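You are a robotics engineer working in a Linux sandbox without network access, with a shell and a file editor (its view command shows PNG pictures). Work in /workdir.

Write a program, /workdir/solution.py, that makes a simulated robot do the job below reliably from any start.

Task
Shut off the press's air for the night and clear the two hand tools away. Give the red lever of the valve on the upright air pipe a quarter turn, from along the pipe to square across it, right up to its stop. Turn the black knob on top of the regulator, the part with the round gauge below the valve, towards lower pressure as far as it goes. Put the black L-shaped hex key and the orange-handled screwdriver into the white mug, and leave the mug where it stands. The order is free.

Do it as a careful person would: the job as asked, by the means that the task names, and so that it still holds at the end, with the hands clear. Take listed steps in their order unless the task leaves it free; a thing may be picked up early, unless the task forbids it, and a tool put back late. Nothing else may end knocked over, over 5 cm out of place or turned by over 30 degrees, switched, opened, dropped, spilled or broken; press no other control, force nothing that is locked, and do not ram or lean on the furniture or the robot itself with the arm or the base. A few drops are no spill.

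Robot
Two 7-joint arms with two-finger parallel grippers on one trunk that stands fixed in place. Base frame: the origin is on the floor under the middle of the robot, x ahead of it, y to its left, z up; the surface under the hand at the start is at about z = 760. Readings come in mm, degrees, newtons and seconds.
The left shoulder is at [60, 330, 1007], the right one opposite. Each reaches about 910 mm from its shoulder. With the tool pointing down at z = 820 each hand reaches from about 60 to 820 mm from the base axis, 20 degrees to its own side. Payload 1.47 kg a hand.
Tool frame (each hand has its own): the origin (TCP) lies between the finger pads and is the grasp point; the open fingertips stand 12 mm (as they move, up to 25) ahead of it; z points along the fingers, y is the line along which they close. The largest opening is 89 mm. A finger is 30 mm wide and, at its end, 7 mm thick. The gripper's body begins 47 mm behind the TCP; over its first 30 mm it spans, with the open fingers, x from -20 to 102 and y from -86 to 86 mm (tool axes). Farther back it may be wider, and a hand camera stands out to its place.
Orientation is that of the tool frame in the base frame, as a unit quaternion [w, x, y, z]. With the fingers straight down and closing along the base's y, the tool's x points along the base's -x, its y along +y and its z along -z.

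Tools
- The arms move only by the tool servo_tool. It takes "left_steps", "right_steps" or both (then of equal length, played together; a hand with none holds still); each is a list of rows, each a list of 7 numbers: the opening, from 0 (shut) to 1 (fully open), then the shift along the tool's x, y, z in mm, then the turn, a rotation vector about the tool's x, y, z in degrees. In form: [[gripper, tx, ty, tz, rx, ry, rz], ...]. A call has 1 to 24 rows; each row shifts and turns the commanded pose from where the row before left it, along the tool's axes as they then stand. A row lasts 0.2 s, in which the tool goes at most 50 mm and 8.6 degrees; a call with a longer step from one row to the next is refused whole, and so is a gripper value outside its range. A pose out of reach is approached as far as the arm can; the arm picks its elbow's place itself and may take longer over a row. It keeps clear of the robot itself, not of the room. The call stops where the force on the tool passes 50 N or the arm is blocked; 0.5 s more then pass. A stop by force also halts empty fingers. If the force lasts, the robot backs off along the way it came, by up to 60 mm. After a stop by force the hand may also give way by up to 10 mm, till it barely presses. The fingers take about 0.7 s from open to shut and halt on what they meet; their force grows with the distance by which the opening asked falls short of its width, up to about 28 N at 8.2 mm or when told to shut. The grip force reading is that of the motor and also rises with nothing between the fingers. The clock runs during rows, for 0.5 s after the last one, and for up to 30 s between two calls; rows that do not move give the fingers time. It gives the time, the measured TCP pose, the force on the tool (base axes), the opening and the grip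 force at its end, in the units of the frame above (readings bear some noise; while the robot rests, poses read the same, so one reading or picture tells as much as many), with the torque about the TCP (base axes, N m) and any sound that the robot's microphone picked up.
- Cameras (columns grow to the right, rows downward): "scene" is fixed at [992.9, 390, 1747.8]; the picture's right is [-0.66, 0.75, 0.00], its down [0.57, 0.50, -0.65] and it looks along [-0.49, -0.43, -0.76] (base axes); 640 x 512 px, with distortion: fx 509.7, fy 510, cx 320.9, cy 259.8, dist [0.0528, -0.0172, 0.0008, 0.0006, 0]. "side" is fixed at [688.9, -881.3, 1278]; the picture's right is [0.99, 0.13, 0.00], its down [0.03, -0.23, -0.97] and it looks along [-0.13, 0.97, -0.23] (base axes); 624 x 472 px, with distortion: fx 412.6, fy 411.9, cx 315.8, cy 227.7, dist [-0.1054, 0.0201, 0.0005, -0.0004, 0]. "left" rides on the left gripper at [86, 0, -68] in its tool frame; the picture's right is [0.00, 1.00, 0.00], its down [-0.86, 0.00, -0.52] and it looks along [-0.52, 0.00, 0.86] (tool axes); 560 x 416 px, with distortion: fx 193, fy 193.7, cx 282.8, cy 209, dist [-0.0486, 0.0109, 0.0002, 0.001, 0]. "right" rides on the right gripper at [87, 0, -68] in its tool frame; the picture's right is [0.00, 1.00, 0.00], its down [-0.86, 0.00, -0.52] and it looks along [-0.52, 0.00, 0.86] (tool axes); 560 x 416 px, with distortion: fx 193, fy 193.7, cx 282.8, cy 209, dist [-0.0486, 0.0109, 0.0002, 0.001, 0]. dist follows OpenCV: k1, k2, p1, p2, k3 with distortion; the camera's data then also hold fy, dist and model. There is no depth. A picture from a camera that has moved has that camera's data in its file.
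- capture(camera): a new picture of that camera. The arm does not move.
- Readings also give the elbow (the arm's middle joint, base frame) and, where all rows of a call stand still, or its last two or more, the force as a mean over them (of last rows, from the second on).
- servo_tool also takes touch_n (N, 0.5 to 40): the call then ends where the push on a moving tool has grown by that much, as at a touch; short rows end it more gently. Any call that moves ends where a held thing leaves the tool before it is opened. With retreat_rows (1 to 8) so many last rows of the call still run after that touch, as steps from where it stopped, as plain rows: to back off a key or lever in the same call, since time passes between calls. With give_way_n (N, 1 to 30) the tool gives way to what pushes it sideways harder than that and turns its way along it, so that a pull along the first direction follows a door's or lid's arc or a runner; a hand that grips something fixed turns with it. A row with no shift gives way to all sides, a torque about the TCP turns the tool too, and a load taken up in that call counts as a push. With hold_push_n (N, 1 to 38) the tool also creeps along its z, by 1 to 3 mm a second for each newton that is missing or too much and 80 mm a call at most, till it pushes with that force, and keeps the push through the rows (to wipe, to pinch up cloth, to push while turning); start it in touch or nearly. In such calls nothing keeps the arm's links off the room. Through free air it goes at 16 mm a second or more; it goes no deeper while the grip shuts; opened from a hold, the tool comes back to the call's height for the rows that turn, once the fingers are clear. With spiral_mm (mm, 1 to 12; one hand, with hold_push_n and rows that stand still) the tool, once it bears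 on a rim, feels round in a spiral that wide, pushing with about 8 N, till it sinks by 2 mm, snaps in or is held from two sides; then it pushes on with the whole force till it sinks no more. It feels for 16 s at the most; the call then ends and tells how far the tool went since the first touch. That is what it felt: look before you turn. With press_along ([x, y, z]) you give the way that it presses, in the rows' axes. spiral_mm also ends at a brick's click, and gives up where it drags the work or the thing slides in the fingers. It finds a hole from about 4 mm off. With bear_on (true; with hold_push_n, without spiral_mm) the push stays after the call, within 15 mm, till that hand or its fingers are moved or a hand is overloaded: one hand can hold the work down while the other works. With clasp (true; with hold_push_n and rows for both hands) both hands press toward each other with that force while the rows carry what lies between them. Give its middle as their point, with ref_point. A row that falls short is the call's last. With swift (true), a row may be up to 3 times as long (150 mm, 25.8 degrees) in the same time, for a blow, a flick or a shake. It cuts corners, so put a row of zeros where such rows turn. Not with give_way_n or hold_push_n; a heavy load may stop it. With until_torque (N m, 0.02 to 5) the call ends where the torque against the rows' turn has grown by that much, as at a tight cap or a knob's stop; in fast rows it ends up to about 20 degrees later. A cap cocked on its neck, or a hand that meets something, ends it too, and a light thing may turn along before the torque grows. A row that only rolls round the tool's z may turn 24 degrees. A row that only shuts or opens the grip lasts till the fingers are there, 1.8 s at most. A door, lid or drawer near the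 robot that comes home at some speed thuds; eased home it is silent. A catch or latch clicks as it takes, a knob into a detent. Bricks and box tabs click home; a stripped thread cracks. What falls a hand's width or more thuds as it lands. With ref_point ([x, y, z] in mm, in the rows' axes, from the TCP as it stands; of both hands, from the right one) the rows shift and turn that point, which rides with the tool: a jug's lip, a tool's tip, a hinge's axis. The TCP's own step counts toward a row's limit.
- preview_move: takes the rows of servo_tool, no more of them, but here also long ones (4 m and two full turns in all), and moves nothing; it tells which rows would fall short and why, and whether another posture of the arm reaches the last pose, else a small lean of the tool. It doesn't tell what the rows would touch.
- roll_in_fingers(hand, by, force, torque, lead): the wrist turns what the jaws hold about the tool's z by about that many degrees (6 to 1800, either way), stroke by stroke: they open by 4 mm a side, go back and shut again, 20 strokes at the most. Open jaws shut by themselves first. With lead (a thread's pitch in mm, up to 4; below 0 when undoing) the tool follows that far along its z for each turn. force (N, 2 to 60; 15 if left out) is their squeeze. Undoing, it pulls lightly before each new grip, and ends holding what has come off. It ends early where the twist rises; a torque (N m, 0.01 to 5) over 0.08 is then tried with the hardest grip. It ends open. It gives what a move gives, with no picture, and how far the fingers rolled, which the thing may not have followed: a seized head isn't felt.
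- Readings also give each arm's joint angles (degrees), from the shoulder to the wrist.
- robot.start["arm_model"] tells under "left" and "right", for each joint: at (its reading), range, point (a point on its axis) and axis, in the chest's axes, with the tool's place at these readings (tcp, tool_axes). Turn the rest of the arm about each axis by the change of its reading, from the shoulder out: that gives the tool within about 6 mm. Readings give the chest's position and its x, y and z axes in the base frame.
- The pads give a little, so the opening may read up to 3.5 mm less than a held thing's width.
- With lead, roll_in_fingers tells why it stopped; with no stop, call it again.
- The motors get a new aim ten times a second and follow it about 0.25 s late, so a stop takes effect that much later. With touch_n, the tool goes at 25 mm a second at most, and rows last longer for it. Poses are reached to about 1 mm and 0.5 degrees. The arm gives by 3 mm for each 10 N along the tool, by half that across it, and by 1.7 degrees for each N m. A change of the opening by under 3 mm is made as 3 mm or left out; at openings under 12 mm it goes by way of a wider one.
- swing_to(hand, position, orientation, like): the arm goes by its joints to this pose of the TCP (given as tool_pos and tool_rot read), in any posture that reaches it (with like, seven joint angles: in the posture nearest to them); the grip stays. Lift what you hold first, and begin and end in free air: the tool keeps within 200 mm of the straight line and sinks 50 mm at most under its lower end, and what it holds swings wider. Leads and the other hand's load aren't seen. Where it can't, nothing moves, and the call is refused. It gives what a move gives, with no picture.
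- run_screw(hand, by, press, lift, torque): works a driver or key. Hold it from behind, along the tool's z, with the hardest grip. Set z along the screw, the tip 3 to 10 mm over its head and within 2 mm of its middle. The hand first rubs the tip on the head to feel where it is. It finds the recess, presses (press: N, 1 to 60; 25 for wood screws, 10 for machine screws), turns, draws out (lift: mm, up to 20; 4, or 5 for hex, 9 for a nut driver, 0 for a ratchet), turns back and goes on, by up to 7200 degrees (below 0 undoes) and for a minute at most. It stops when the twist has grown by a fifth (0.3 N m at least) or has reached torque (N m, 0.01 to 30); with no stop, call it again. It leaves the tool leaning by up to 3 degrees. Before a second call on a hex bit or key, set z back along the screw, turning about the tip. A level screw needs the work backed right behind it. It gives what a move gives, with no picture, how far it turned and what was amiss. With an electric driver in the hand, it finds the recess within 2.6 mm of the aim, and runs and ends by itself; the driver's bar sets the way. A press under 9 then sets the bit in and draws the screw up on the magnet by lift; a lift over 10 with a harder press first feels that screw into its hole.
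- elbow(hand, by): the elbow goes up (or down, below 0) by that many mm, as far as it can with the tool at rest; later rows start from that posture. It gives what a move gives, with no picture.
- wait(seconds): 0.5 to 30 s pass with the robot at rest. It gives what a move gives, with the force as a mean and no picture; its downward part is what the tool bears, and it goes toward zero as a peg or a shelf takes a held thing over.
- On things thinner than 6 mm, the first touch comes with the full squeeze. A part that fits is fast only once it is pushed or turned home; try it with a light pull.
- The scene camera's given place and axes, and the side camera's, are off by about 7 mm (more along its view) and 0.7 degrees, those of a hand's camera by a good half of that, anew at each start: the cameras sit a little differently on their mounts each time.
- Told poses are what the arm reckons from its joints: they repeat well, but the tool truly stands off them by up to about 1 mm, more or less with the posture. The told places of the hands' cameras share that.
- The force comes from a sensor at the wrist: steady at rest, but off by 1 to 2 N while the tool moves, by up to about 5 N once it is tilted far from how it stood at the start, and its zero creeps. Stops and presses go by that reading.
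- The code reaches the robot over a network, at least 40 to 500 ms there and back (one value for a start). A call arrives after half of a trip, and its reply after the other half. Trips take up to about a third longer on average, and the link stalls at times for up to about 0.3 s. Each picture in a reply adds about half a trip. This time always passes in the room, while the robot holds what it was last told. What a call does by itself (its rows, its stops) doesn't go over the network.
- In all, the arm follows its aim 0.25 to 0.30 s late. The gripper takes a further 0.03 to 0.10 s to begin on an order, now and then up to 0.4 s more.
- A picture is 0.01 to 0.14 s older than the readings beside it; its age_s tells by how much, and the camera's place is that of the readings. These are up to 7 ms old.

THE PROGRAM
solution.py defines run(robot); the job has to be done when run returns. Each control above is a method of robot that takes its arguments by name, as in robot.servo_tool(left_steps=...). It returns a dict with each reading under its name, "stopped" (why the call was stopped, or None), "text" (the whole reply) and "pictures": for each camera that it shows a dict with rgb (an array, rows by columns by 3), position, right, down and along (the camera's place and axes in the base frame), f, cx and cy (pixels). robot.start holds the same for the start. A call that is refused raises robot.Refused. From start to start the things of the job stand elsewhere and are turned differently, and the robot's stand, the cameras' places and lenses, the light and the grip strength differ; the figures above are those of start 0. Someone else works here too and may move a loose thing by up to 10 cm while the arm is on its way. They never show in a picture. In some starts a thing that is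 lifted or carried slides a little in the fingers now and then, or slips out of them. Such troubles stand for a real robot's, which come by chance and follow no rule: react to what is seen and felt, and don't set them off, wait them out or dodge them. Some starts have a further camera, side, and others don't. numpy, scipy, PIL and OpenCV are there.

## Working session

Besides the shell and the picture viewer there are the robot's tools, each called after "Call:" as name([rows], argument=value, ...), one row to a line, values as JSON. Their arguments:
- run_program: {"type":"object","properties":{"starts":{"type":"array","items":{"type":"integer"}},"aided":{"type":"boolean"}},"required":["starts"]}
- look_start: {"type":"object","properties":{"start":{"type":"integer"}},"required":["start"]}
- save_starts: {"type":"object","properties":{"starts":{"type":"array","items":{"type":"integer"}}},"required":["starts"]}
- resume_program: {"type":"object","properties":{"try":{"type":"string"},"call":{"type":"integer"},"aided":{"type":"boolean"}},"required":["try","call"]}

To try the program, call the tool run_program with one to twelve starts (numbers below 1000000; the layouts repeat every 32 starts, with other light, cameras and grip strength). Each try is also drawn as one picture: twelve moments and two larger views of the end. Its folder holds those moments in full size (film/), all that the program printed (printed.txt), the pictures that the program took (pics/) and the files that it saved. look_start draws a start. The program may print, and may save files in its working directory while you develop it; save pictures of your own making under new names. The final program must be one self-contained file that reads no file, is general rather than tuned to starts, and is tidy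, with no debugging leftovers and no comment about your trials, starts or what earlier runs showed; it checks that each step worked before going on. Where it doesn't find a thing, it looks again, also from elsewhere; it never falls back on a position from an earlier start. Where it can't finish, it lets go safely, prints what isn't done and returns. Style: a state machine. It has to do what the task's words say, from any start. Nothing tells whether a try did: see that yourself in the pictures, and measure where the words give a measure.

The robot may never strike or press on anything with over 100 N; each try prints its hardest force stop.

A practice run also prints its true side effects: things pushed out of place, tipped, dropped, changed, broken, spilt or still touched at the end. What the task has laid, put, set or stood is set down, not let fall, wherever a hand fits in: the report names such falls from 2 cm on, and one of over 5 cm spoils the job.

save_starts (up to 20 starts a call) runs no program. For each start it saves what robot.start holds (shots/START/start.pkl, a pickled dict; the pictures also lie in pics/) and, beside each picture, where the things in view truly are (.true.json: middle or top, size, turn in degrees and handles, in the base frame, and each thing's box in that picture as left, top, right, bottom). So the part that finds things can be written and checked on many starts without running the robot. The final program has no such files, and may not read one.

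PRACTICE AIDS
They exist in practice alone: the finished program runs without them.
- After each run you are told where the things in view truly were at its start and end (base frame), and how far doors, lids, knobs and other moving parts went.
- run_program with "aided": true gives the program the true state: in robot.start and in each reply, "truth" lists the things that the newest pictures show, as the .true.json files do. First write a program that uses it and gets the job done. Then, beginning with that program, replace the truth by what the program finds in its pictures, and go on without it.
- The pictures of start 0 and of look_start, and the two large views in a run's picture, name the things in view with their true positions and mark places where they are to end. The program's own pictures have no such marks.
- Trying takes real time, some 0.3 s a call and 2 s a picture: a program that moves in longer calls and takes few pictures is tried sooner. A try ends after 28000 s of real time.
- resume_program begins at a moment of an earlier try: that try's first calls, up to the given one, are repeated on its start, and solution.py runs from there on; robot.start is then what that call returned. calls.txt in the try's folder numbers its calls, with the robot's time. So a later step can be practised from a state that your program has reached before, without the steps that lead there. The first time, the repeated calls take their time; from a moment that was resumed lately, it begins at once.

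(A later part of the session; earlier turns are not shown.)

```bash
cd /workdir && cat src/d_plan.py src/e_ways.py
```

```text
# ---------------------------------------------------------------- planning

@dataclass
class Option:
    """One way to do a piece of work: the tool's poses, joined by straight moves."""
    poses: list
    cost: float = 0.0
    load: np.ndarray = None      # balls of what is carried, in the tool's frame
    detail: object = None


@dataclass
class Leg:
    """What holds on the way to a pose."""
    width: float                 # of the fingers
    touches: tuple = ()          # what the fingers and their load may touch
    loaded: bool = False
    slack: float = 0.0           # taken off the usual clearances


@dataclass
class Work:
    """Options that share their legs."""
    options: list
    legs: list
    hardest: int = 0             # the pose that is hardest to reach


@dataclass
class Route:
    hand: str
    option: Option
    joints: np.ndarray           # the posture at each pose
    cost: float


class Planner:
    LINK_GAP, PALM_GAP, FINGER_GAP, SWING_GAP = 16.0, 7.0, 3.0, 22.0

    def __init__(self, start, world):
        self.arms = {hand: Arm(start, hand) for hand in HANDS}
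        self.world = world
        self.rng = np.random.default_rng(1)

    def surroundings(self, hand, other_joints):
        other = self.arms[HANDS[hand == "left"]]
        in_tool = np.vstack([PALM_BALLS[-11:], (0, 55, -35, 40), (0, -55, -35, 40), (0, 0, -5, 40)])
        centres = other.balls(np.array([other_joints], float), in_tool[:, :3])[0]
        radii = np.r_[LINK_BALLS[:, 4], in_tool[:, 3]] + 15
        return self.world.obstacles() + [("other arm", heap(centres, radii))]

    def room(self, hand, q, width, obstacles, touches=(), load=None, gap=None):
        """For each posture, by how much the nearest part keeps more than its clearance."""
        parts = [PALM_BALLS, finger_balls(width), np.zeros((0, 4)) if load is None else load]
        in_tool = np.vstack(parts)
        centres = self.arms[hand].balls(q, in_tool[:, :3])
        gaps = np.repeat([self.LINK_GAP, self.PALM_GAP, self.FINGER_GAP, self.FINGER_GAP],
                         [len(LINK_BALLS)] + [len(part) for part in parts])
        radii = np.r_[LINK_BALLS[:, 4], in_tool[:, 3]] + (gaps if gap is None else gap)
        least = np.full(len(q), np.inf)
        for name, distance in obstacles:
            span = slice(UPPER_ARM if name == "robot" else 0,
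                         len(LINK_BALLS) + len(PALM_BALLS) if name in touches else None)
            least = np.minimum(least, (distance(centres[:, span]) - radii[span]).min(1))
        return least

    def trace(self, arm, q, first, last):
        """The postures that straight moves lead through, and which of the moves can be made."""
        shift = last[0] - first[0]
        spin = rotvec(first[1].transpose(0, 2, 1) @ last[1])
        count = int(np.ceil(max(1, np.linalg.norm(shift, axis=1).max() / 22,
                                np.degrees(np.linalg.norm(spin, axis=1).max()) / 8)))
        postures, fine = [q], np.ones(len(q), bool)
        for part in np.arange(1, count + 1) / count:
            q, missing = arm.settle(q, first[0] + part * shift,
                                    first[1] @ Rotation.from_rotvec(part * spin).as_matrix(), 3, 1e-4)
            fine &= (missing < 1) & arm.easy(q) & (np.abs(q - postures[-1]).max(1) < 28)
            postures.append(q)
        return np.stack(postures, 1), fine

    def routes(self, hand, work, joints, from_here, tries):
        """The options that the arm can follow, cheapest first, with the postures of each leg."""
        arm, count = self.arms[hand], len(work.legs)
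        points = np.reshape([[pose[0] for pose in option.poses] for option in work.options], (-1, count, 3))
        turns = np.reshape([[pose[1] for pose in option.poses] for option in work.options], (-1, count, 3, 3))
        which = np.flatnonzero(arm.reaches(points, turns).all(1))
        if not len(which):
            return
        if from_here:
            q = np.tile(joints, (len(which), 1))
            order = [(k - 1, k) for k in range(count)]
            tcp, R = arm.pose(joints)
            points = np.concatenate([points, np.broadcast_to(tcp, (len(points), 1, 3))], 1)
            turns = np.concatenate([turns, np.broadcast_to(R, (len(points), 1, 3, 3))], 1)
            reached, legs = {-1: q}, {}
        else:
            which = np.repeat(which, tries)
            goal = points[which, work.hardest], turns[which, work.hardest]
            q, _ = arm.settle(arm.guesses(goal[0], self.rng), *goal, 22, 2e-2)
            q, missing = arm.settle(q, *goal, 8, 1e-4)
            fine = (missing < 0.5) & arm.easy(q)
            which, reached, legs = which[fine], {work.hardest: q[fine]}, {}
            order = [(k + 1, k) for k in range(work.hardest - 1, -1, -1)]
            order += [(k - 1, k) for k in range(work.hardest + 1, count)]
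        for a, b in order:
            if not len(which):
                return
            leg, fine = self.trace(arm, reached[a], (points[which, a], turns[which, a]),
                                   (points[which, b], turns[which, b]))
            reached[b], legs[max(a, b)] = leg[:, -1], leg
            which = which[fine]
            reached, legs = ({k: q[fine] for k, q in kept.items()} for kept in (reached, legs))
        if not len(which):
            return
        postures = np.stack([reached[k] for k in range(count)], 1)
        elbow = arm.forward(postures[:, work.hardest])[2][:, 3]
        cost = (np.array([work.options[i].cost for i in which])
                + sum(np.abs(np.diff(leg, axis=1)).max(2).sum(1) for leg in legs.values()) / 100
                + np.abs(postures[:, 0] - joints).max(1) / 150
                + np.maximum(0, 1250 - elbow[:, 2]) / 150
                + np.maximum(0, np.abs(postures[..., ::2]).max((1, 2)) - 120) / 30
                + np.maximum(0, 45 - postures[..., 3].min(1)) / 15)
        for i in np.argsort(cost):
            yield Route(hand, work.options[which[i]], postures[i], cost[i]), {k: leg[i] for k, leg in legs.items()}

    def plan(self, hand, work, joints, other_joints, from_here=False, tries=6, patience=1500):
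        """The cheapest route that keeps clear of everything, or None."""
        obstacles = self.surroundings(hand, other_joints)
        best, cleared = None, 0
        for route, paths in itertools.islice(self.routes(hand, work, joints, from_here, tries), patience):
            if best and (route.cost > best.cost or cleared > 12):
                break
            least = np.inf
            if not from_here:
                least = self.room(hand, route.joints[:1], work.legs[0].width, obstacles, gap=self.SWING_GAP)[0]
            for k in sorted(paths, key=lambda k: abs(k - work.hardest)):
                if least < 0:
                    break
                leg = work.legs[k]
                load = route.option.load if leg.loaded else None
                least = min(least, self.room(hand, paths[k], leg.width, obstacles, leg.touches, load).min() + leg.slack)
            if least >= 0:
                cleared += 1
                route.cost += max(0, 8 - least) / 8
                if best is None or route.cost < best.cost:
                    best = route
        return best

    def swing_path(self, hand, first, last, width, other_joints):
        """Postures to swing through from the first to the last, or None."""
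        arm, obstacles = self.arms[hand], self.surroundings(hand, other_joints)
        least = min(0, self.room(hand, np.array([first, last]), width, obstacles, gap=self.SWING_GAP).min()) - 1

        def clear(a, b):
            q = chain(a, b, int(np.abs(b - a).max() / 3) + 2)
            return all(self.room(hand, part, width, obstacles, gap=self.SWING_GAP).min() >= least
                       for part in (q[::6], q))

        if clear(first, last):
            return [last]
        vias = np.vstack([(first + last) / 2 + self.rng.normal(0, 22, (60, 7)),
                          first + self.rng.normal(0, 20, (50, 7)), last + self.rng.normal(0, 20, (50, 7)),
                          arm.parked + self.rng.normal(0, 30, (40, 7))])
        vias = vias[arm.easy(vias) & (self.room(hand, vias, width, obstacles, gap=2 * self.SWING_GAP) > 0)]
        vias = sorted(vias, key=lambda q: np.linalg.norm(q - first) + np.linalg.norm(q - last))
        leaving, arriving = [], []
        for via in vias:
            leaves, arrives = clear(first, via), clear(via, last)
            if leaves and arrives:
                return [via, last]
            leaving += [via] * leaves
            arriving += [via] * arrives
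        for a, b in itertools.product(leaving[:12], arriving[:12]):
            if clear(a, b):
                return [a, b, last]
        return None


# ---------------------------------------------------------------- ways to do the work

SHUT_FINGERS = np.vstack([chain((x, 7 * side, tip_reach(0)), (x, 12 * side, tip_reach(0) - 36), 37)
                          for x in (-15, 15) for side in (-1, 1)])


@dataclass
class Push:
    """How the shut fingers lie against the lever's trailing side; they roll with it and bear on its far end."""
    fitting: tuple
    radius: float
    attitude: np.ndarray     # of the tool at the lever's stop

    def pose(self, angle, gap=0.0):
        """The tool's pose, and how far the fingers reach past the lever's front face."""
        lever = lever_pose(self.fitting, angle)
        R = self.attitude @ turn(Z, 86 - angle)
        edges = SHUT_FINGERS @ R.T @ lever[1]
        x = 11 - edges[:, 0].max()
        beside = edges[np.abs(edges[:, 0] + x) <= SLEEVE_HALF[0] + 0.5]
        if not len(beside):
            beside = edges
        y = -SLEEVE_HALF[1] - gap - beside[:, 1].max()
        tips = edges[::37]
        reach = tips[tips[:, 1] > tips[:, 1].max() - 3, 0].max() + x + SLEEVE_HALF[0]
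        return (out_of(lever, (x, y, self.radius - tips[:, 2].mean())), R), reach


def lever_work(fitting, angle):
    """Stand off, go in beside the lever, push it round, ease off, come out."""
    options = []
    for yaw, pitch, radius, roll in itertools.product(range(-30, 31, 10), (-12, 0, 12), (90, 76), (0, 90, -90)):
        push = Push(fitting, radius, fitting[1] @ aimed(yaw, pitch) @ turn(Z, roll))
        arc, reaches = zip(*(push.pose(a) for a in np.linspace(angle, 96, 7)))
        if min(reaches) > 9:
            first, last = push.pose(angle, 8)[0], push.pose(90, 8)[0]
            poses = [backed(first, 90), first, *arc[1:], last, backed(last, 90)]
            cost = (15 - min(reaches)) / 4 + (abs(yaw) + abs(pitch)) / 40 + (90 - radius) / 10 + (roll == 0)
            options.append(Option(poses, cost, detail=push))
    return Work(options, [Leg(0)] + [Leg(0, ("lever",), slack=2)] * 9, hardest=2)


KNOB_OPENING = 52.0


def knob_work(fitting):
    """Stand off, then go round the knob from the start of a stroke to its end."""
    centre = out_of(fitting, KNOB + 22.5 * Z)
    options = []
    for middle, stroke, pitch, ahead in itertools.product(range(-48, 49, 6), (54, 38, 24, 14), (12, 4, 20), (11, 16)):
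        grips = [backed((centre, fitting[1] @ aimed(middle + part * stroke, pitch)), ahead) for part in (-0.5, 0, 0.5)]
        cost = 80 / stroke + abs(pitch - 12) / 16 + (ahead - 11) / 5
        options.append(Option([backed(grips[0], 80), *grips], cost, detail=(stroke, ahead)))
    return Work(options, [Leg(KNOB_OPENING)] + [Leg(KNOB_OPENING, ("knob",), slack=2)] * 3, hardest=2)


def pinch(tool, point, along, pitch, roll=0.0, camera_behind=True):
    """The pose for taking a lying bar: the fingers aim at the point and lean along the bar by pitch."""
    along = unit(along * (1, 1, 0))
    R = turn(along, roll) @ turn(np.cross(along, Z), pitch) @ axes(-Z, -along if camera_behind else along)
    lowest = (np.vstack([tip_corners(tool.thickness), tip_corners(tool.opening)]) @ R.T)[:, 2].min()
    height = BENCH + tool.tip_clearance - lowest
    return point + R[:, 2] * (height - point[2]) / R[2, 2], R


def grips(tool, pose):
    """Grips by the end that stays on top in the mug, each with its cost."""
    along = pose[1][:, 0]
    if tool is KEY:
        return [(pinch(KEY, out_of(pose, (-42, 0, 0)), along, 0), 0)]
    if tool is RAISED_KEY:
        return [(pinch(tool, out_of(pose, (-38 + pitch / 8, 0, 0)), along, pitch, roll, behind),
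                 abs(pitch) / 30 + abs(roll) / 15)
                for (pitch, behind), roll in itertools.product(
                    ((0, True), (12, True), (-12, True), (24, False), (34, False)), (0, 12, -12))]
    return [(pinch(DRIVER, out_of(pose, (-57 + pitch / 5, 0, 0)), along, pitch, roll, pitch < 20),
             abs(pitch) / 20 + abs(roll) / 10)
            for pitch, roll in itertools.product((0, 12, 24, 34, -12, -24), (0, 9, -9, 16, -16))]


def placings(tool, held, mug):
    """Ways to stand a tool, held at this pose in the hand, in the mug.

    Each is the poses over the mug, in it and drawn back, with its cost. The foot goes towards the
    wall under the hand, so that the tool already leans much as it will when it is let go.
    """
    foot = out_of(held, tool.foot)
    upright = axes(-held[1][:, 0], Z).T
    stances = ((27, 28, 0),) if tool is DRIVER else ((19, 12, 12), (13, 4, 12))
    for yaw, (lean, aside, gap) in itertools.product(range(0, 360, 20), stances):
        R = turn(Z, yaw) @ turn(Y, lean) @ upright
        inside = (np.array([*mug[:2], MUG_FLOOR + gap + 2]) - aside * heading(yaw) - R @ foot, R)
        over = shifted(inside, (MUG_RIM + 22 - MUG_FLOOR - gap) * Z + max(0, 2 * aside - 22) * heading(yaw))
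        away = -R[:, 2] if tool is DRIVER else unit(Z - R[:, 2])
        yield [over, inside, shifted(inside, 85 * away)], abs(lean - 20) / 20


def placing_legs(tool):
    return [Leg(tool.thickness, (tool.name,), True), Leg(tool.thickness, (tool.name,), True, 2),
            Leg(tool.release, (tool.name,), slack=1)]


def in_hand(grip, pose):
    return into(grip, pose[0]), grip[1].T @ pose[1]


def taking_legs(tool):
    on_bench = (tool.name, "bench") + (DRIVER.name,) * (tool is RAISED_KEY)
    return [Leg(tool.opening), Leg(tool.opening, on_bench, slack=2), Leg(tool.thickness, on_bench, True, 2)]


def pick_work(tool, pose, mug):
    """Stand off, take the tool, lift it, and stand it in the mug."""
    options = []
    for grip, cost in grips(tool, pose):
        held = in_hand(grip, pose)
        taking = [backed(grip, 80), grip, shifted(grip, 120 * Z)]
        options += [Option(taking + poses, cost + more, load_of(tool, held), held)
                    for poses, more in placings(tool, held, mug)]
    return Work(options, taking_legs(tool) + placing_legs(tool), hardest=1)


def place_work(tool, held, mug):
    options = [Option(poses, cost, load_of(tool, held)) for poses, cost in placings(tool, held, mug)]
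    return Work(options, placing_legs(tool), hardest=1)


def pinches(tool, pose, shoulder):
    """Grips that are good enough to slide a tool over the bench: the key anywhere, the screwdriver by its shaft."""
    if tool is KEY:
        part, spots = KEY, [((x, 0, 0), X) for x in (-32, -5, 21)] + [((45, 22, 0), Y)]
        leans = [(pitch, 0, skew) for pitch in (0, 15, 28, 38, 48, 57) for skew in (0, 20, -20)[:1 + 2 * (pitch > 30)]]
    else:
        part, spots = SHAFT, [((x, 0, 0), X) for x in (30, 55, 80)]
        leans = [(pitch, roll, 0) for pitch in (0, 15, 28, 38, 48) for roll in (0, 12, -12, 22, -22)]
    for (spot, line), way, (pitch, roll, skew) in itertools.product(spots, (1, -1), leans):
        along = turn(Z, skew) @ pose[1] @ line * way
        if not pitch or along @ (pose[0] - shoulder) > 0:
            ahead = (15 / np.cos(np.radians(pitch)) - 5) * (pitch > 0)
            yield (pinch(part, out_of(pose, spot) + ahead * along, along, pitch, roll, camera_behind=False),
                   pitch / 30 + abs(roll) / 10 + abs(skew) / 20)


def fetch_work(tool, world, shoulder, lift):
    """Stand off, pinch the tool where it can be reached, take it to a handier place at that lift, come away."""
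    pose, options = world.on_bench[tool.name], []
    places = list(handy_places(tool, world, shoulder))
    for grip, cost in pinches(tool, pose, shoulder):
        held = in_hand(grip, pose)
        for shift, more in places:
            there = shifted(grip, shift)
            poses = [backed(grip, 70), grip, shifted(grip, lift * Z), shifted(there, lift * Z), there,
                     shifted(backed(there, 50), 40 * Z)]
            options.append(Option(poses, cost + more, load_of(tool, held), held))
    off, taking, carrying = taking_legs(tool if tool is KEY else SHAFT)
    return Work(options, [off, taking, carrying, carrying, carrying, taking], hardest=1)


def handy_places(tool, world, shoulder):
    """Shifts that bring a tool well inside the free part of the bench, each with its cost."""
    point = out_of(world.on_bench[tool.name], 20 * X)
    for distance, yaw in itertools.product((110, 180, 260), range(0, 360, 24)):
        place = point + distance * heading(yaw)
        x, y, _ = into(world.fitting, place)
        reach = np.linalg.norm((place - shoulder)[:2])
        if -480 < x < -90 and -280 < y < 30 and reach < max(590, np.linalg.norm((point - shoulder)[:2]) - 30):
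            crowding = max(0, 220 - np.linalg.norm(place[:2] - world.mug))
            yield distance * heading(yaw), distance / 300 + max(0, reach - 520) / 40 + crowding / 30


def leanings(driver, flipped):
    """Poses of the key with its short arm on the bench and its long arm across the screwdriver's shaft."""
    for x, across in itertools.product((42, 62), (90, -90, 75, -75, 105, -105)):
        crossing, yaw = out_of(driver, x * X) + 5.5 * Z, bearing(driver[1][:, 0]) + across
        rise = np.arcsin((crossing[2] - BENCH - KEY.height) / (KEY_BEND - KEY_PROP))
        middle = crossing + ((KEY_BEND - KEY_PROP) * np.cos(rise) - KEY_BEND) * heading(yaw)
        yield tilted(lying(KEY, *middle[:2], yaw, flipped), np.degrees(rise))


def prop_work(pose, leaning, lift):
    """Stand off, pinch the key, bring it before the shaft, raise its long arm, lay that on the shaft, come away."""
    options = []
    along = unit(leaning[1][:, 0] * (1, 1, 0))
    before = shifted(tilted(leaning, -slope(leaning)), (58 * along if lift < 20 else 0) + lift * Z)
    raised = shifted(tilted(leaning, 4), max(lift, 7) * Z)
    for behind in (True, False):
        grip = pinch(KEY, out_of(pose, 21 * X), pose[1][:, 0], 0, camera_behind=behind)
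        hand = in_hand(pose, grip)
        keys = [shifted(pose, lift * Z), before, shifted(raised, 58 * along * (lift < 20)), raised,
                shifted(leaning, 2.5 * Z)]
        poses = [(out_of(key, hand[0]), key[1] @ hand[1]) for key in keys]
        options.append(Option([backed(grip, 70), grip, *poses, backed(poses[-1], 70)],
                              np.linalg.norm(pose[0] - leaning[0]) / 300, load_of(KEY, in_hand(grip, pose)), leaning))
    off, taking, carrying = taking_legs(KEY)
    laying = replace(carrying, touches=carrying.touches + (DRIVER.name,))
    return Work(options, [off, taking, carrying, carrying, carrying, laying, laying,
                          replace(laying, width=KEY.release, loaded=False)], hardest=1)


def look_work(target, distances, downs, yaws):
    """Poses from which the hand's camera looks at the target; the first of each list is liked best."""
    options = []
    for (i, distance), (j, down), yaw in itertools.product(enumerate(distances), enumerate(downs), yaws):
        R = aimed(yaw, down - CAMERA_TILT)
        camera = target - distance * aimed(yaw, down)[:, 2]
        options.append(Option([(camera - R @ CAMERA_AT, R)], (i + j) / 2 + abs(yaw - np.mean(yaws)) / 60))
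    return Work(options, [Leg(WIDEST)])
```

```bash
cd /workdir && cat src/f_body.py aided/g_eyes.py aided/h_job.py
```

```text
# ---------------------------------------------------------------- moving

def other(hand):
    return HANDS[hand == "left"]


class Body:
    """The robot's moves and readings."""

    def __init__(self, robot, planner):
        self.robot, self.planner, self.reading = robot, planner, robot.start
        self.aim = {hand: self.pose(hand) for hand in HANDS}
        self.asked = {hand: self.width(hand) for hand in HANDS}

    def pose(self, hand):
        w, x, y, z = self.reading[f"{hand}_tool_rot"]
        return np.array(self.reading[f"{hand}_tool_pos"], float), Rotation.from_quat([x, y, z, w]).as_matrix()

    def joints(self, hand):
        return np.array(self.reading[f"{hand}_joint angles"], float)

    def width(self, hand):
        return self.reading[f"{hand}_width"]

    def force(self, hand):
        return np.array(self.reading[f"{hand}_ft_force"], float)

    def servo(self, hand, steps, **stops):
        """Play rows of shifts and turns; gives the reason why they were stopped, or None."""
        opening = float(np.clip(self.asked[hand] / WIDEST, 0, 1))
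        rows = [[opening, *map(float, step)] for step in steps]
        try:
            self.reading = self.robot.servo_tool(**{f"{hand}_steps": rows}, **stops)
        except self.robot.Refused as refusal:
            raise Setback(f"a move was refused ({refusal})") from refusal
        if self.reading["stopped"]:
            self.aim[hand] = self.pose(hand)
        return self.reading["stopped"]

    def follow(self, hand, poses, pace=36.0, **stops):
        """Go straight from pose to pose, by pace mm a row at most; gives the reason of a stop, or None."""
        steps, (point, R) = [], self.aim[hand]
        for goal in poses:
            shift, spin = goal[0] - point, rotvec(R.T @ goal[1])
            count = int(np.ceil(max(1, np.linalg.norm(shift) / pace, np.degrees(np.linalg.norm(spin)) * 5 / pace)))
            for _ in range(count):
                step = [*(shift @ R / count), *np.degrees(spin / count)]
                point, R = point + shift / count, R @ Rotation.from_rotvec(spin / count).as_matrix()
                steps.append((step, (point, R)))
        for first in range(0, len(steps), 24):
            part = steps[first:first + 24]
            self.aim[hand] = part[-1][1]
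            stopped = self.servo(hand, [step for step, _ in part], **stops)
            if stopped:
                return stopped
        return None

    def go(self, hand, *poses, pace=36.0):
        """A move through free air, which has to arrive; what it misses by is made good once."""
        for way, tolerance in ((poses, 2.5), (poses[-1:], 7.0)):
            stopped = self.follow(hand, way, pace)
            if stopped:
                raise Setback(f"the {hand} hand was stopped on its way ({stopped})")
            point, R = self.pose(hand)
            if max(np.linalg.norm(point - way[-1][0]), 120 * np.linalg.norm(rotvec(R.T @ way[-1][1]))) < tolerance:
                return
            self.aim[hand] = point, R
        raise Setback(f"the {hand} hand fell short")

    def grip(self, hand, width):
        """Set the fingers' opening; gives the opening that they come to."""
        if abs(width - self.asked[hand]) > 0.5 or abs(width - self.width(hand)) > 3:
            self.asked[hand] = width
            self.servo(hand, [np.zeros(6)])
        return self.width(hand)

    def swing(self, hand, goal):
        """Go by the joints to a posture, in short hops along a path that keeps clear of the room."""
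        arm = self.planner.arms[hand]
        for _ in range(4):
            if arm.apart(self.joints(hand), goal) < 2:
                return
            path = self.planner.swing_path(hand, self.joints(hand), goal, self.width(hand), self.joints(other(hand)))
            if path is None:
                break
            if all(self.hop(hand, q) for q in self.hops(arm, self.joints(hand), path)):
                return
        raise Setback(f"the {hand} arm found no way to swing")

    def hops(self, arm, first, path):
        for last in path:
            heights = arm.forward(chain(first, last, 9))[0][:, 2]
            if np.abs(last - first).max() > 50 or heights.min() < heights[[0, -1]].min() - 20:
                yield from self.hops(arm, first, [(first + last) / 2, last])
            else:
                yield last
            first = last

    def hop(self, hand, q):
        """One swing; tells whether the arm came to that posture."""
        point, R = self.planner.arms[hand].pose(q)
        x, y, z, w = Rotation.from_matrix(R).as_quat().tolist()
        try:
            self.reading = self.robot.swing_to(hand=hand, position=point.tolist(), orientation=[w, x, y, z],
                                               like=q.tolist())
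        except self.robot.Refused:
            return False
        self.aim[hand] = self.pose(hand) if self.reading["stopped"] else (point, R)
        if self.reading["stopped"]:
            raise Setback(f"the {hand} arm was stopped in a swing ({self.reading['stopped']})")
        return self.planner.arms[hand].apart(self.joints(hand), q) < 60

    def park(self, hand):
        arm = self.planner.arms[hand]
        if arm.apart(self.joints(hand), arm.parked) > 60:
            self.swing(hand, arm.parked)

    def best_route(self, work):
        """The cheapest route of either hand, with the other one parked; work may depend on the hand."""
        routes = [self.planner.plan(hand, work(hand) if callable(work) else work, self.joints(hand),
                                    self.planner.arms[other(hand)].parked) for hand in HANDS]
        return min(filter(None, routes), key=lambda route: route.cost, default=None)

    def begin(self, route, width):
        """Bring the route's hand to its first pose, and the other one out of the way."""
        self.park(other(route.hand))
        self.swing(route.hand, route.joints[0])
        self.grip(route.hand, width)

    def route_from_here(self, hand, work):
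        return self.planner.plan(hand, work, self.joints(hand), self.joints(other(hand)), from_here=True)
# ---------------------------------------------------------------- aided eyes (development only)
import pickle

class Eyes:
    def __init__(self, robot, body, world):
        self.robot, self.body, self.world = robot, body, world
        self.T = {t['name']: t for t in robot.start['truth']}
        self.n = 0

    def shot(self, camera, tag):
        r = self.robot.capture(camera=camera)
        for t in r['truth']:
            self.T[t['name']] = t
        self.n += 1
        rd = {k: v for k, v in self.body.reading.items() if k not in ('pictures', 'text', 'truth')}
        pickle.dump((r['pictures'][camera], rd, dict(self.T), [t['name'] for t in r['truth']]), open(f'{self.n:02d}_{tag}.pkl', 'wb'))
        return r

    def fitting(self):
        v = self.T['red air valve']; ax = -unit(v['axis']); p = np.array(v['pivot']) + 29 * ax
        return standing(p[0], p[1], bearing(ax))

    def mug(self):
        m = self.T['mug']
        return (np.array(m['centre']) - 18.5 * heading(m['yaw']))[:2]

    def tool(self, tool):
        if tool is KEY:
            k = self.T['hex key']; off = np.array(k['centre']) - k['handles'][0]; side = heading(k['yaw'] + 90)
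            fl = off @ side < 0; c = np.array(k['centre']) - 15.3 * side * (-1 if fl else 1)
            sl = np.degrees(np.arcsin(np.clip((k['foot_top_z'][1] - k['foot_top_z'][0] - 5) / 95, 0, 1)))
            if sl < 6: return lying(KEY, c[0], c[1], k['yaw'], fl)
            c = c - 45 * (1 - np.cos(np.radians(sl))) * heading(k['yaw'])
            return tilted(lying(KEY, c[0], c[1], k['yaw'], fl), sl)
        d = self.T['cross screwdriver']
        return lying(DRIVER, d['centre'][0], d['centre'][1], d['yaw'])

    def truth(self, tool):
        return self.T['hex key' if tool is KEY else 'cross screwdriver']

class Job:
    def __init__(self, robot):
        self.world = World()
        self.planner = Planner(robot.start, self.world)
        self.body = Body(robot, self.planner)
        self.eyes = Eyes(robot, self.body, self.world); self.seen = {}

    def log(self, hand, *a):
        r = self.body.reading
        for t in r.get('truth', []):
            if t['name'] in ('hex key', 'cross screwdriver', 'mug') and np.abs(np.array(t['centre']) - self.seen.get(t['name'], np.zeros(3))).max() > 2:
                self.seen[t['name']] = np.array(t['centre']); print('      moved', t['name'], t['centre'], t['yaw'], t['tilt'])
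        print(f"t={r['time_s']:.0f}", *a, '|', hand, r[hand + '_tool_pos'], 'F', r[hand + '_ft_force'], 'T', r[hand + '_torque'], 'w', r[hand + '_width'], r[hand + '_finger_force'], (r['stopped'] or '')[:70], r.get('sound', ''))

    def look(self, target, distances, downs, yaws, tag):
        route = self.body.best_route(look_work(target, distances, downs, yaws))
        if route is None:
            print('no look', tag); return
        self.body.begin(route, WIDEST)
        self.eyes.shot(route.hand, tag)
        return route.hand

    def survey(self):
        w = self.world
        w.fitting = self.eyes.fitting(); w.mug = self.eyes.mug()
        for tool in (KEY, DRIVER): w.on_bench[tool.name] = self.eyes.tool(tool)
        yaw = bearing(w.fitting[1][:, 0])
        for x, y in ((-430, -130), (-240, -230), (-240, 0)):
            self.look(out_of(w.fitting, (x, y, BENCH)), (370, 330), (90, 80), yaw + np.arange(-30, 31, 15), 'survey')

    def valve(self):
        w, b = self.world, self.body
        yaw = bearing(w.fitting[1][:, 0])
        self.look(out_of(w.fitting, (-20, -45, 1020)), (300, 260), (22, 30), yaw + np.arange(-20, 21, 10), 'fitting')
        route = b.best_route(lever_work(w.fitting, 0)); hand = route.hand
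        b.begin(route, WIDEST); self.eyes.shot(hand, 'lever0'); b.grip(hand, 0)
        route = b.route_from_here(hand, lever_work(w.fitting, 0))
        poses, push = route.option.poses, route.option.detail
        b.go(hand, poses[0], backed(poses[1], 25))
        b.follow(hand, [poses[1]], touch_n=5); self.log(hand, 'beside', push.radius)
        def angle():
            return min(np.arange(0, 105, 0.5), key=lambda a: np.linalg.norm(push.pose(a)[0][0] - b.pose(hand)[0]))
        a, lag = 0.0, np.zeros(3)
        for k in range(30):
            goal = a + (12 if 8 < a < 76 else 5.5)
            lever = lever_pose(w.fitting, goal)
            st = b.follow(hand, [shifted(push.pose(goal)[0], lever[1] @ lag)], 25)
            before, a = a, angle()
            lag = (b.aim[hand][0] - b.pose(hand)[0]) @ lever[1]
            self.log(hand, 'arc', goal, a, lag.round(1))
            if st or a > 100 or (a > 80 and a - before < 1.5): break
        eased = shifted(b.pose(hand), -7 * lever[1][:, 1])
        b.go(hand, eased); b.go(hand, backed(eased, 90)); w.lever = 90
        b.grip(hand, WIDEST); self.eyes.shot(hand, 'lever1'); print('LEVER', self.eyes.T['red air valve']['now'])

    def knob(self):
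        w, b = self.world, self.body
        route = b.best_route(knob_work(w.fitting)); hand = route.hand
        b.begin(route, WIDEST); self.eyes.shot(hand, 'knob0'); b.grip(hand, KNOB_OPENING)
        route = b.route_from_here(hand, knob_work(w.fitting))
        poses, (stroke, ahead) = route.option.poses, route.option.detail
        b.go(hand, poses[0], backed(poses[1], 45))
        b.follow(hand, [poses[1]], touch_n=5); self.log(hand, 'round knob', stroke, ahead)
        stops = total = 0
        while stops < 2 and total < 420:
            b.grip(hand, 0); self.log(hand, 'gripped')
            R0 = b.pose(hand)[1]; n = int(np.ceil(stroke / 3))
            b.aim[hand] = poses[3]
            st = b.servo(hand, [[0, 0, 0, *(Z @ poses[1][1] * stroke / n)]] * n, ref_point=[0, 0, ahead], until_torque=0.3)
            went = np.degrees(rotvec(b.pose(hand)[1] @ R0.T)[2]); total += went
            self.log(hand, 'stroke', round(went))
            stops = stops + 1 if st else 0
            if st:
                b.servo(hand, [[0, 0, 0, *(Z @ poses[1][1] * 3)]] * 2, ref_point=[0, 0, ahead]); b.aim[hand] = b.pose(hand); self.log(hand, 'nudge')
            b.grip(hand, KNOB_OPENING)
            b.go(hand, *(poses[2:0:-1] if went > stroke / 2 else poses[1:2]))
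        b.go(hand, poses[0]); b.grip(hand, WIDEST); self.eyes.shot(hand, 'knob1'); print('KNOB', self.eyes.T['pressure knob']['now'])

    def sync(self):
        w = self.world
        for t in self.body.reading.get('truth', []): self.eyes.T[t['name']] = t
        w.mug = self.eyes.mug()
        for tool in (KEY, DRIVER):
            if tool.name not in w.in_mug: w.on_bench[tool.name] = self.eyes.tool(tool)

    def approach(self, route, tag):
        self.body.begin(route, WIDEST); self.eyes.shot(route.hand, tag); self.sync()
        return route.hand

    def slide(self, hand, part, poses, tag):
        b = self.body
        self.take(hand, part, poses)
        up = (b.pose(hand)[0][2] - poses[1][0][2]) * Z
        st = b.width(hand) < 2 or b.follow(hand, [shifted(p, up) for p in poses[2:-1]], 14); self.log(hand, tag)
        b.grip(hand, KEY.release if part is KEY else part.opening); self.log(hand, 'released')
        b.go(hand, backed(b.pose(hand), 70) if st else poses[-1]); b.grip(hand, WIDEST)
        self.eyes.shot(hand, tag + '1'); self.sync()

    def fetch(self, tool):
        w, b = self.world, self.body
        for lift in (1, 45):
            work = lambda hand: fetch_work(tool, w, self.planner.arms[hand].shoulder, lift)
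            route = b.best_route(work)
            if route: break
        else: return False
        hand = self.approach(route, 'fetch0' + tool.name[:3])
        route = b.route_from_here(hand, work(hand))
        if route is None: raise Setback('no fetch from here')
        self.slide(hand, tool if tool is KEY else SHAFT, route.option.poses, 'fetch' + tool.name[:3])
        return True

    def prop(self):
        w, b = self.world, self.body
        pose = w.on_bench[KEY.name]
        for lift in (1, 24):
            ls = list(leanings(w.on_bench[DRIVER.name], pose[1][2, 2] < 0))
            rs = [(i, b.best_route(prop_work(pose, l, lift))) for i, l in enumerate(ls)]
            for i, r in sorted([x for x in rs if x[1]], key=lambda x: x[1].cost):
                w.on_bench[KEY.name] = ls[i]
                ok = b.best_route(pick_work(RAISED_KEY, ls[i], w.mug)); w.on_bench[KEY.name] = pose
                if ok:
                    hand = self.approach(r, 'prop0'); pose = w.on_bench[KEY.name]
                    l = list(leanings(w.on_bench[DRIVER.name], pose[1][2, 2] < 0))[i]
                    route = b.route_from_here(hand, prop_work(pose, l, lift))
                    if route is None: raise Setback('no prop from here')
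                    self.slide(hand, KEY, route.option.poses, 'prop')
                    got = w.on_bench[KEY.name]
                    print('PROP', lift, (got[0] - l[0]).round(1), slope(got).round(1), slope(l).round(1), wrap(bearing(got[1][:, 0]) - bearing(l[1][:, 0])).round(1))
                    return True
        return False

    def take(self, hand, tool, poses):
        b = self.body
        b.grip(hand, tool.opening)
        b.go(hand, poses[0], backed(poses[1], 12 if tool is KEY else 34))
        if not tool.tip_clearance:
            b.follow(hand, [poses[1], shifted(poses[1], -4 * Z)], 3, touch_n=4)
            b.follow(hand, [shifted(b.aim[hand], -4.5 * Z)], 4); self.log(hand, 'pressed', (b.pose(hand)[0] - poses[1][0]).round(1))
        else:
            b.follow(hand, [poses[1]], touch_n=4); self.log(hand, 'down', (b.pose(hand)[0] - poses[1][0]).round(1))
        b.grip(hand, 0); self.log(hand, 'shut')

    def inhand(self, hand, tool, held, tag):
        self.eyes.shot(hand, tag + tool.name[:3])
        t = self.eyes.truth(tool); P = self.body.pose(hand)
        print('   inhand', tag, into(P, t['centre']).round(1), 'want', out_of(held, (0, 15.3, 0) if tool is KEY else (0, 0, 0)).round(1), 'handle', into(P, t['handles'][0]).round(1), t.get('tilt'))

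    def pinchable(self):
        pose = self.world.on_bench[KEY.name]
        gs = [pinch(KEY, out_of(pose, 21 * X), pose[1][:, 0], 0, camera_behind=b) for b in (True, False)]
        return self.body.best_route(Work([Option([backed(g, 70), g]) for g in gs], taking_legs(KEY)[:2], 1))

    def put(self, tool):
        w, b = self.world, self.body
        self.sync(); part = tool
        if tool is KEY:
            if slope(w.on_bench[KEY.name]) < 6:
                if not self.pinchable(): self.fetch(KEY) or self.fetch(DRIVER)
                else: self.prop() or self.fetch(DRIVER) or self.fetch(KEY)
                return False
            part = RAISED_KEY
        route = b.best_route(pick_work(part, w.on_bench[tool.name], w.mug))
        if route is None:
            self.fetch(tool); return False
        hand = self.approach(route, 'pick' + tool.name[:3])
        route = b.route_from_here(hand, pick_work(part, w.on_bench[tool.name], w.mug))
        if route is None: raise Setback('no pick from here')
        poses, held = route.option.poses, route.option.detail
        self.take(hand, part, poses)
        st = b.follow(hand, [poses[2]], 20); self.log(hand, 'lifted'); self.inhand(hand, tool, held, 'lifted')
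        if st or b.width(hand) < 1: b.grip(hand, WIDEST); raise Setback('lost')
        st = b.follow(hand, [poses[3]], 25); self.log(hand, 'over'); self.inhand(hand, tool, held, 'over')
        if st or b.width(hand) < 1: b.grip(hand, WIDEST); raise Setback('lost')
        w.mug = self.eyes.mug(); del w.on_bench[tool.name]
        route = b.route_from_here(hand, place_work(part, held, w.mug))
        poses = route.option.poses
        b.go(hand, poses[0])
        b.follow(hand, [shifted(poses[1], (0 if tool is KEY else -6) * Z)], touch_n=3); self.log(hand, 'inside', (b.pose(hand)[0] - poses[1][0]).round(1)); self.inhand(hand, tool, held, 'inside')
        b.grip(hand, tool.release); self.log(hand, 'released')
        b.go(hand, poses[2], pace=20); w.in_mug.add(tool.name)
        self.look(np.array([*w.mug, MUG_RIM]), (260, 300), (90, 80), np.arange(-90, 91, 15), 'mug' + tool.name[:3])
        t = self.eyes.truth(tool); print('PUT', t['centre'], t['tilt'], t['foot_top_z'])
        return True


def run(robot):
    job = Job(robot)
    job.survey()
    for tool in (KEY, DRIVER):
        for k in range(12):
            try:
                if job.put(tool): break
            except Setback as s:
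                print('SETBACK', s); job.eyes.shot('scene', 'setback')
    for hand in HANDS: job.body.park(hand)
    print('.' * 1500)
```

```bash
cd /workdir && cat dev/lay.py dev/d0.py dev/mont.py dev/p1.py; ls runs | tail -50; ls runs/017_start10 runs/013_start2; cat shots/0/pics/*scene.true.json | head -c 3500
```

```text
import sys,glob,json,pickle,time
src=''.join(open(f).read() for f in sorted(glob.glob('/workdir/src/*.py')))
exec(compile(src,'solution','exec'),globals())
def layout(i):
    s=pickle.load(open(f'/workdir/shots/{i}/start.pkl','rb')); T={}
    for f in glob.glob(f'/workdir/shots/{i}/pics/*.true.json'):
        for t in json.load(open(f))['things']: T[t['name']]=t
    return s,true_world(T)
def true_world(T):
    w=World()
    v=T['red air valve']; ax=-unit(v['axis']); p=np.array(v['pivot'])+29*ax
    w.fitting=standing(p[0],p[1],bearing(ax))
    m=T['mug']; w.mug=(np.array(m['centre'])-18.5*heading(m['yaw']))[:2]; w.mug_yaw=m['yaw']
    k=T['hex key']; c=np.array(k['centre'])-15.3*heading(k['yaw']+90); w.on_bench[KEY.name]=lying(KEY,c[0],c[1],k['yaw'])
    d=T['cross screwdriver']; w.on_bench[DRIVER.name]=lying(DRIVER,d['centre'][0],d['centre'][1],d['yaw'])
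    return w
import numpy as np, pickle, time
from scipy.spatial.transform import Rotation as Rot
def unit(v):
    v=np.asarray(v,float); return v/np.linalg.norm(v)
def rot(axis,deg): return Rot.from_rotvec(unit(axis)*np.radians(deg)).as_matrix()
def q2R(q): return Rot.from_quat([q[1],q[2],q[3],q[0]]).as_matrix()
def R2q(R):
    x,y,z,w=Rot.from_matrix(R).as_quat(); return [float(w),float(x),float(y),float(z)]
def frame(z,x):
    z=unit(z); x=np.asarray(x,float); x=unit(x-z*(x@z)); return np.column_stack([x,np.cross(z,x),z])
class B:
    def __init__(s,robot):
        s.r=robot; s.last=robot.start; s.g={h:robot.start[h+'_width']/89 for h in('left','right')}; s.log=[]
    def pose(s,h): return np.array(s.last[h+'_tool_pos']),q2R(s.last[h+'_tool_rot'])
    def rows(s,h,p,R,g,mm=40,deg=8,frm=None):
        p0,R0=frm or s.pose(h)
        rv=Rot.from_matrix(R0.T@R).as_rotvec()
        n=int(max(1,np.ceil(np.linalg.norm(p-p0)/mm),np.ceil(np.degrees(np.linalg.norm(rv))/deg)))
        out=[];Rk=R0
        for i in range(n):
            out.append([float(g),*map(float,Rk.T@(p-p0)/n),*map(float,np.degrees(rv)/n)])
            Rk=Rk@Rot.from_rotvec(rv/n).as_matrix()
        return out
    def go(s,h,p,R=None,g=None,mm=40,deg=8,**kw):
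        p=np.array(p,float)
        if R is None: R=s.pose(h)[1]
        if g is not None: s.g[h]=g
        rows=s.rows(h,p,R,min(1,s.g[h]),mm,deg)
        for i in range(0,len(rows),24):
            t=time.time()
            s.last=s.r.servo_tool(**{h+'_steps':rows[i:i+24]},**kw)
            s.show(h,'go')
            if s.last['stopped']: break
        return s.last
    def show(s,h,tag=''):
        l=s.last
        print(tag,h,'t',l['time_s'],l[h+'_tool_pos'],'q',l[h+'_joint angles'],'F',l[h+'_ft_force'],'T',l[h+'_torque'],'w',l[h+'_width'],l[h+'_finger_force'],l['stopped'],list(l.get('pictures',{})))
    def cap(s,c,name):
        r=s.r.capture(camera=c)
        pickle.dump((r['pictures'][c],{k:v for k,v in s.last.items() if k!='pictures'}),open(name+'.pkl','wb'))
        return r
class Arm:
    def __init__(s,start,h):
        m=start['arm_model'][h]
        C=np.array(start['chest axes']).T; c=np.array(start['chest position'])
        s.at=np.array(m['at']); s.lim=np.array(m['range'])
        s.pt=np.array(m['point'])@C.T+c; s.ax=np.array([unit(a) for a in m['axis']])@C.T
        s.tcp=C@np.array(m['tcp'])+c; s.R=C@np.array(m['tool_axes']).T
    def fk(s,q):
        R=np.eye(3);t=np.zeros(3);P=[];A=[]
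        for i in range(7):
            P.append(R@s.pt[i]+t);A.append(R@s.ax[i])
            Ri=rot(s.ax[i],q[i]-s.at[i]); t=R@(s.pt[i]-Ri@s.pt[i])+t; R=R@Ri
        return R@s.tcp+t,R@s.R,np.array(P),np.array(A)
    def ik(s,p,R,q):
        q=np.array(q,float)
        for it in range(200):
            p0,R0,P,A=s.fk(q)
            e=np.r_[(p-p0)/200,Rot.from_matrix(R@R0.T).as_rotvec()]
            if np.linalg.norm(e)<1e-4: return q
            J=np.vstack([np.cross(A,p0-P).T/200,A.T])
            d=J.T@np.linalg.solve(J@J.T+1e-3*np.eye(6),e)
            d*=min(1,0.3/np.abs(d).max())
            q=np.clip(q+np.degrees(d),s.lim[:,0],s.lim[:,1])
import cv2
def proj(c,P):
    P=np.atleast_2d(np.asarray(P,float))-c['position']
    X=P@np.array([c['right'],c['down'],c['along']]).T
    x=X[:,0]/X[:,2];y=X[:,1]/X[:,2]
    k1,k2,p1,p2,k3=c.get('dist',[0]*5); r2=x*x+y*y; k=1+k1*r2+k2*r2*r2+k3*r2**3
    return np.c_[c['f']*(x*k+2*p1*x*y+p2*(r2+2*x*x))+c['cx'],c.get('fy',c['f'])*(y*k+p1*(r2+2*y*y)+2*p2*x*y)+c['cy']]
def ortho(c,o,u,v,ur,vr,s=1.0):
    U,V=np.meshgrid(np.arange(ur[0],ur[1],1/s),np.arange(vr[0],vr[1],1/s))
    P=np.asarray(o)+U.reshape(-1,1)*np.asarray(u)+V.reshape(-1,1)*np.asarray(v)
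    m=proj(c,P).astype(np.float32).reshape(*U.shape,2)
    return cv2.remap(c['rgb'],m[...,0],m[...,1],cv2.INTER_CUBIC)
def grid(im,ur,vr,s,step=20):
    im=im.copy(); ov=im.copy()
    for u in range(int(np.ceil(ur[0]/step))*step,int(ur[1]),step):
        x=int((u-ur[0])*s); cv2.line(ov,(x,0),(x,im.shape[0]),(255,255,0) if u==0 else (0,255,255),1); cv2.putText(im,str(u),(x+1,10),0,0.33,(255,255,0))
    for v in range(int(np.ceil(vr[0]/step))*step,int(vr[1]),step):
        y=int((v-vr[0])*s); cv2.line(ov,(0,y),(im.shape[1],y),(255,255,0) if v==0 else (0,255,255),1); cv2.putText(im,str(v),(0,y-1),0,0.33,(255,255,0))
    return cv2.addWeighted(im,0.75,ov,0.25,0)
def gam(im,g=0.6): return (255*(im/255.)**g).astype(np.uint8)
def save(n,im): cv2.imwrite('/workdir/v/'+n+'.png',im[...,::-1])
import sys,pickle,glob,cv2,numpy as np
out=sys.argv[1]; cols=int(sys.argv[2]); ims=[]
for pat in sys.argv[3:]:
    for f in sorted(glob.glob('/workdir/runs/'+pat+'.pkl')):
        im=pickle.load(open(f,'rb'))[0]['rgb']; im=cv2.resize(np.ascontiguousarray(im),(560,416)); cv2.putText(im,f[14:-4],(3,12),0,0.45,(255,255,0)); ims.append(im)
while len(ims)%cols: ims.append(ims[0]*0)
cv2.imwrite(f'/workdir/v/{out}.png',np.vstack([np.hstack(ims[i:i+cols]) for i in range(0,len(ims),cols)])[...,::-1])
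from lay import *
ids=[int(a) for a in sys.argv[2:]] or range(32)
jit=int(sys.argv[1])
def best(P,work):
    rs=[P.plan(h,work(h) if callable(work) else work,P.arms[h].parked,P.arms[h].parked) for h in HANDS]
    return min(filter(None,rs),key=lambda r:r.cost,default=None)
def fetch(P,w,tool):
    for lift in (1,45):
        r=best(P,lambda h: fetch_work(tool,w,P.arms[h].shoulder,lift))
        if r:
            g=r.option.poses; pose=w.on_bench[tool.name]; w.on_bench[tool.name]=shifted(pose,g[4][0]-g[1][0])
            return f' fetch{lift} {tool.name[:3]} {r.hand[0]} {pose[0][:2].round()}->{w.on_bench[tool.name][0][:2].round()}'
    return ''
def prop(P,w):
    pose=w.on_bench[KEY.name]
    for lift in (1,24):
        rs=[best(P,prop_work(pose,l,lift)) for l in leanings(w.on_bench[DRIVER.name],pose[1][2,2]<0)]
        for r in sorted(filter(None,rs),key=lambda r:r.cost):
            w.on_bench[KEY.name]=r.option.detail
            r2=best(P,pick_work(RAISED_KEY,r.option.detail,w.mug))
            if r2: return f' prop{lift} {r.hand[0]} n{sum(map(bool,rs))} {r.cost:.1f} pick {r2.hand[0]} {r2.cost:.1f}'
            w.on_bench[KEY.name]=pose
    return ''
def pinchable(P,w):
    pose=w.on_bench[KEY.name]
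    gs=[pinch(KEY,out_of(pose,21*X),pose[1][:,0],0,camera_behind=b) for b in (True,False)]
    return best(P,Work([Option([backed(g,70),g]) for g in gs],taking_legs(KEY)[:2],1))
for i in ids:
    s,w=layout(i); P=Planner(s,w); line=f'{i:2d}'; w.lever=90; t=time.time()
    for k in range(5):
        if not pinchable(P,w):
            f=fetch(P,w,KEY) or fetch(P,w,DRIVER)
        else:
            f=prop(P,w)
            if f: line+=f; break
            f=fetch(P,w,DRIVER if k%3<2 else KEY) or fetch(P,w,KEY)
        line+=f or ' STUCK'
        if not f: break
    else: line+=' FAILED'
    w.on_bench.pop(KEY.name)
    for k in range(3):
        r=best(P,pick_work(DRIVER,w.on_bench[DRIVER.name],w.mug))
        if r: line+=f' | scr {r.hand[0]} {r.cost:.1f}'; break
        line+=fetch(P,w,DRIVER) or ' STUCK'
    print(line,f'{time.time()-t:.0f}s',flush=True)
003_start0
004_start0
005_start0
006_start0
007_start11
007_start25
008_start1
009_start1
010_start1
011_start1
012_start1
012_start11
012_start17
012_start2
012_start23
012_start25
013_start10
013_start11
013_start18
013_start2
013_start25
013_start26
013_start27
013_start28
013_start30
013_start6
014_start1
014_start10
014_start26
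014_start27
015_start10
015_start27
015_start6
016_start1
016_start6
017_start0
017_start10
017_start18
017_start26
017_start27
017_start6
runs/013_start2:
01_survey.pkl
02_survey.pkl
03_survey.pkl
04_fitting.pkl
05_lever0.pkl
06_lever1.pkl
07_knob0.pkl
08_knob1.pkl
09_fetch0hex.pkl
10_fetch1hex.pkl
11_scenepickhex.pkl
12_pickhex.pkl
13_liftedhex.pkl
14_setback.pkl
15_scenepickhex.pkl
16_pickhex.pkl
17_liftedhex.pkl
18_overhex.pkl
19_sceneoverhex.pkl
20_insidehex.pkl
21_mughex.pkl
22_scenepickscr.pkl
23_pickscr.pkl
24_liftedscr.pkl
25_overscr.pkl
26_sceneoverscr.pkl
27_insidescr.pkl
28_mugscr.pkl
calls.txt
film
film.png
pics
printed.txt
solution.py

runs/017_start10:
01_survey.pkl
02_survey.pkl
03_survey.pkl
04_prop0.pkl
05_prop1.pkl
06_pickhex.pkl
07_liftedhex.pkl
08_overhex.pkl
09_insidehex.pkl
10_mughex.pkl
11_pickscr.pkl
12_liftedscr.pkl
13_overscr.pkl
14_insidescr.pkl
15_mugscr.pkl
calls.txt
film
film.png
pics
printed.txt
solution.py
{"time_s": 0.0, "things": [{"name": "red air valve", "centre": [821.0, 50.0, 1179.0], "handles": [[821.0, 50.0, 1195.0]], "moves": "turns", "axis": [-1.0, 0.0, 0.0], "pivot": [821.0, 50.0, 1125.0], "now": 0.0, "shut_open": [90.0, 0.0], "box": [196, 307, 220, 360]}, {"name": "pressure knob", "centre": [850.0, -45.0, 971.0], "handles": [[850.0, -45.0, 973.0]], "moves": "turns", "axis": [0.0, 0.0, -1.0], "pivot": [850.0, -45.0, 956.0], "now": 200.0, "shut_open": [0.0, 320.0], "box": [164, 364, 188, 390]}, {"name": "hex key", "centre": [715.0, 158.0, 762.0], "size": [95.0, 36.0, 5.0], "yaw": -12.0, "tilt": 0, "foot_top_z": [760.0, 765.0], "handles": [[703.0, 145.0, 762.0]], "box": [297, 424, 336, 469]}, {"name": "mug", "centre": [473.0, 50.0, 807.0], "size": [116.0, 78.0, 95.0], "yaw": 166.0, "tilt": 0, "foot_top_z": [760.0, 855.0], "handles":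 [[420.0, 63.0, 815.0]], "box": [333, 298, 380, 351]}, {"name": "cross screwdriver", "centre": [581.0, -139.0, 775.0], "size": [204.0, 34.0, 31.0], "yaw": 55.0, "tilt": 0, "foot_top_z": [760.0, 791.0], "handles": [[549.0, -186.0, 775.0]], "box": [250, 274, 271, 352]}]}
```

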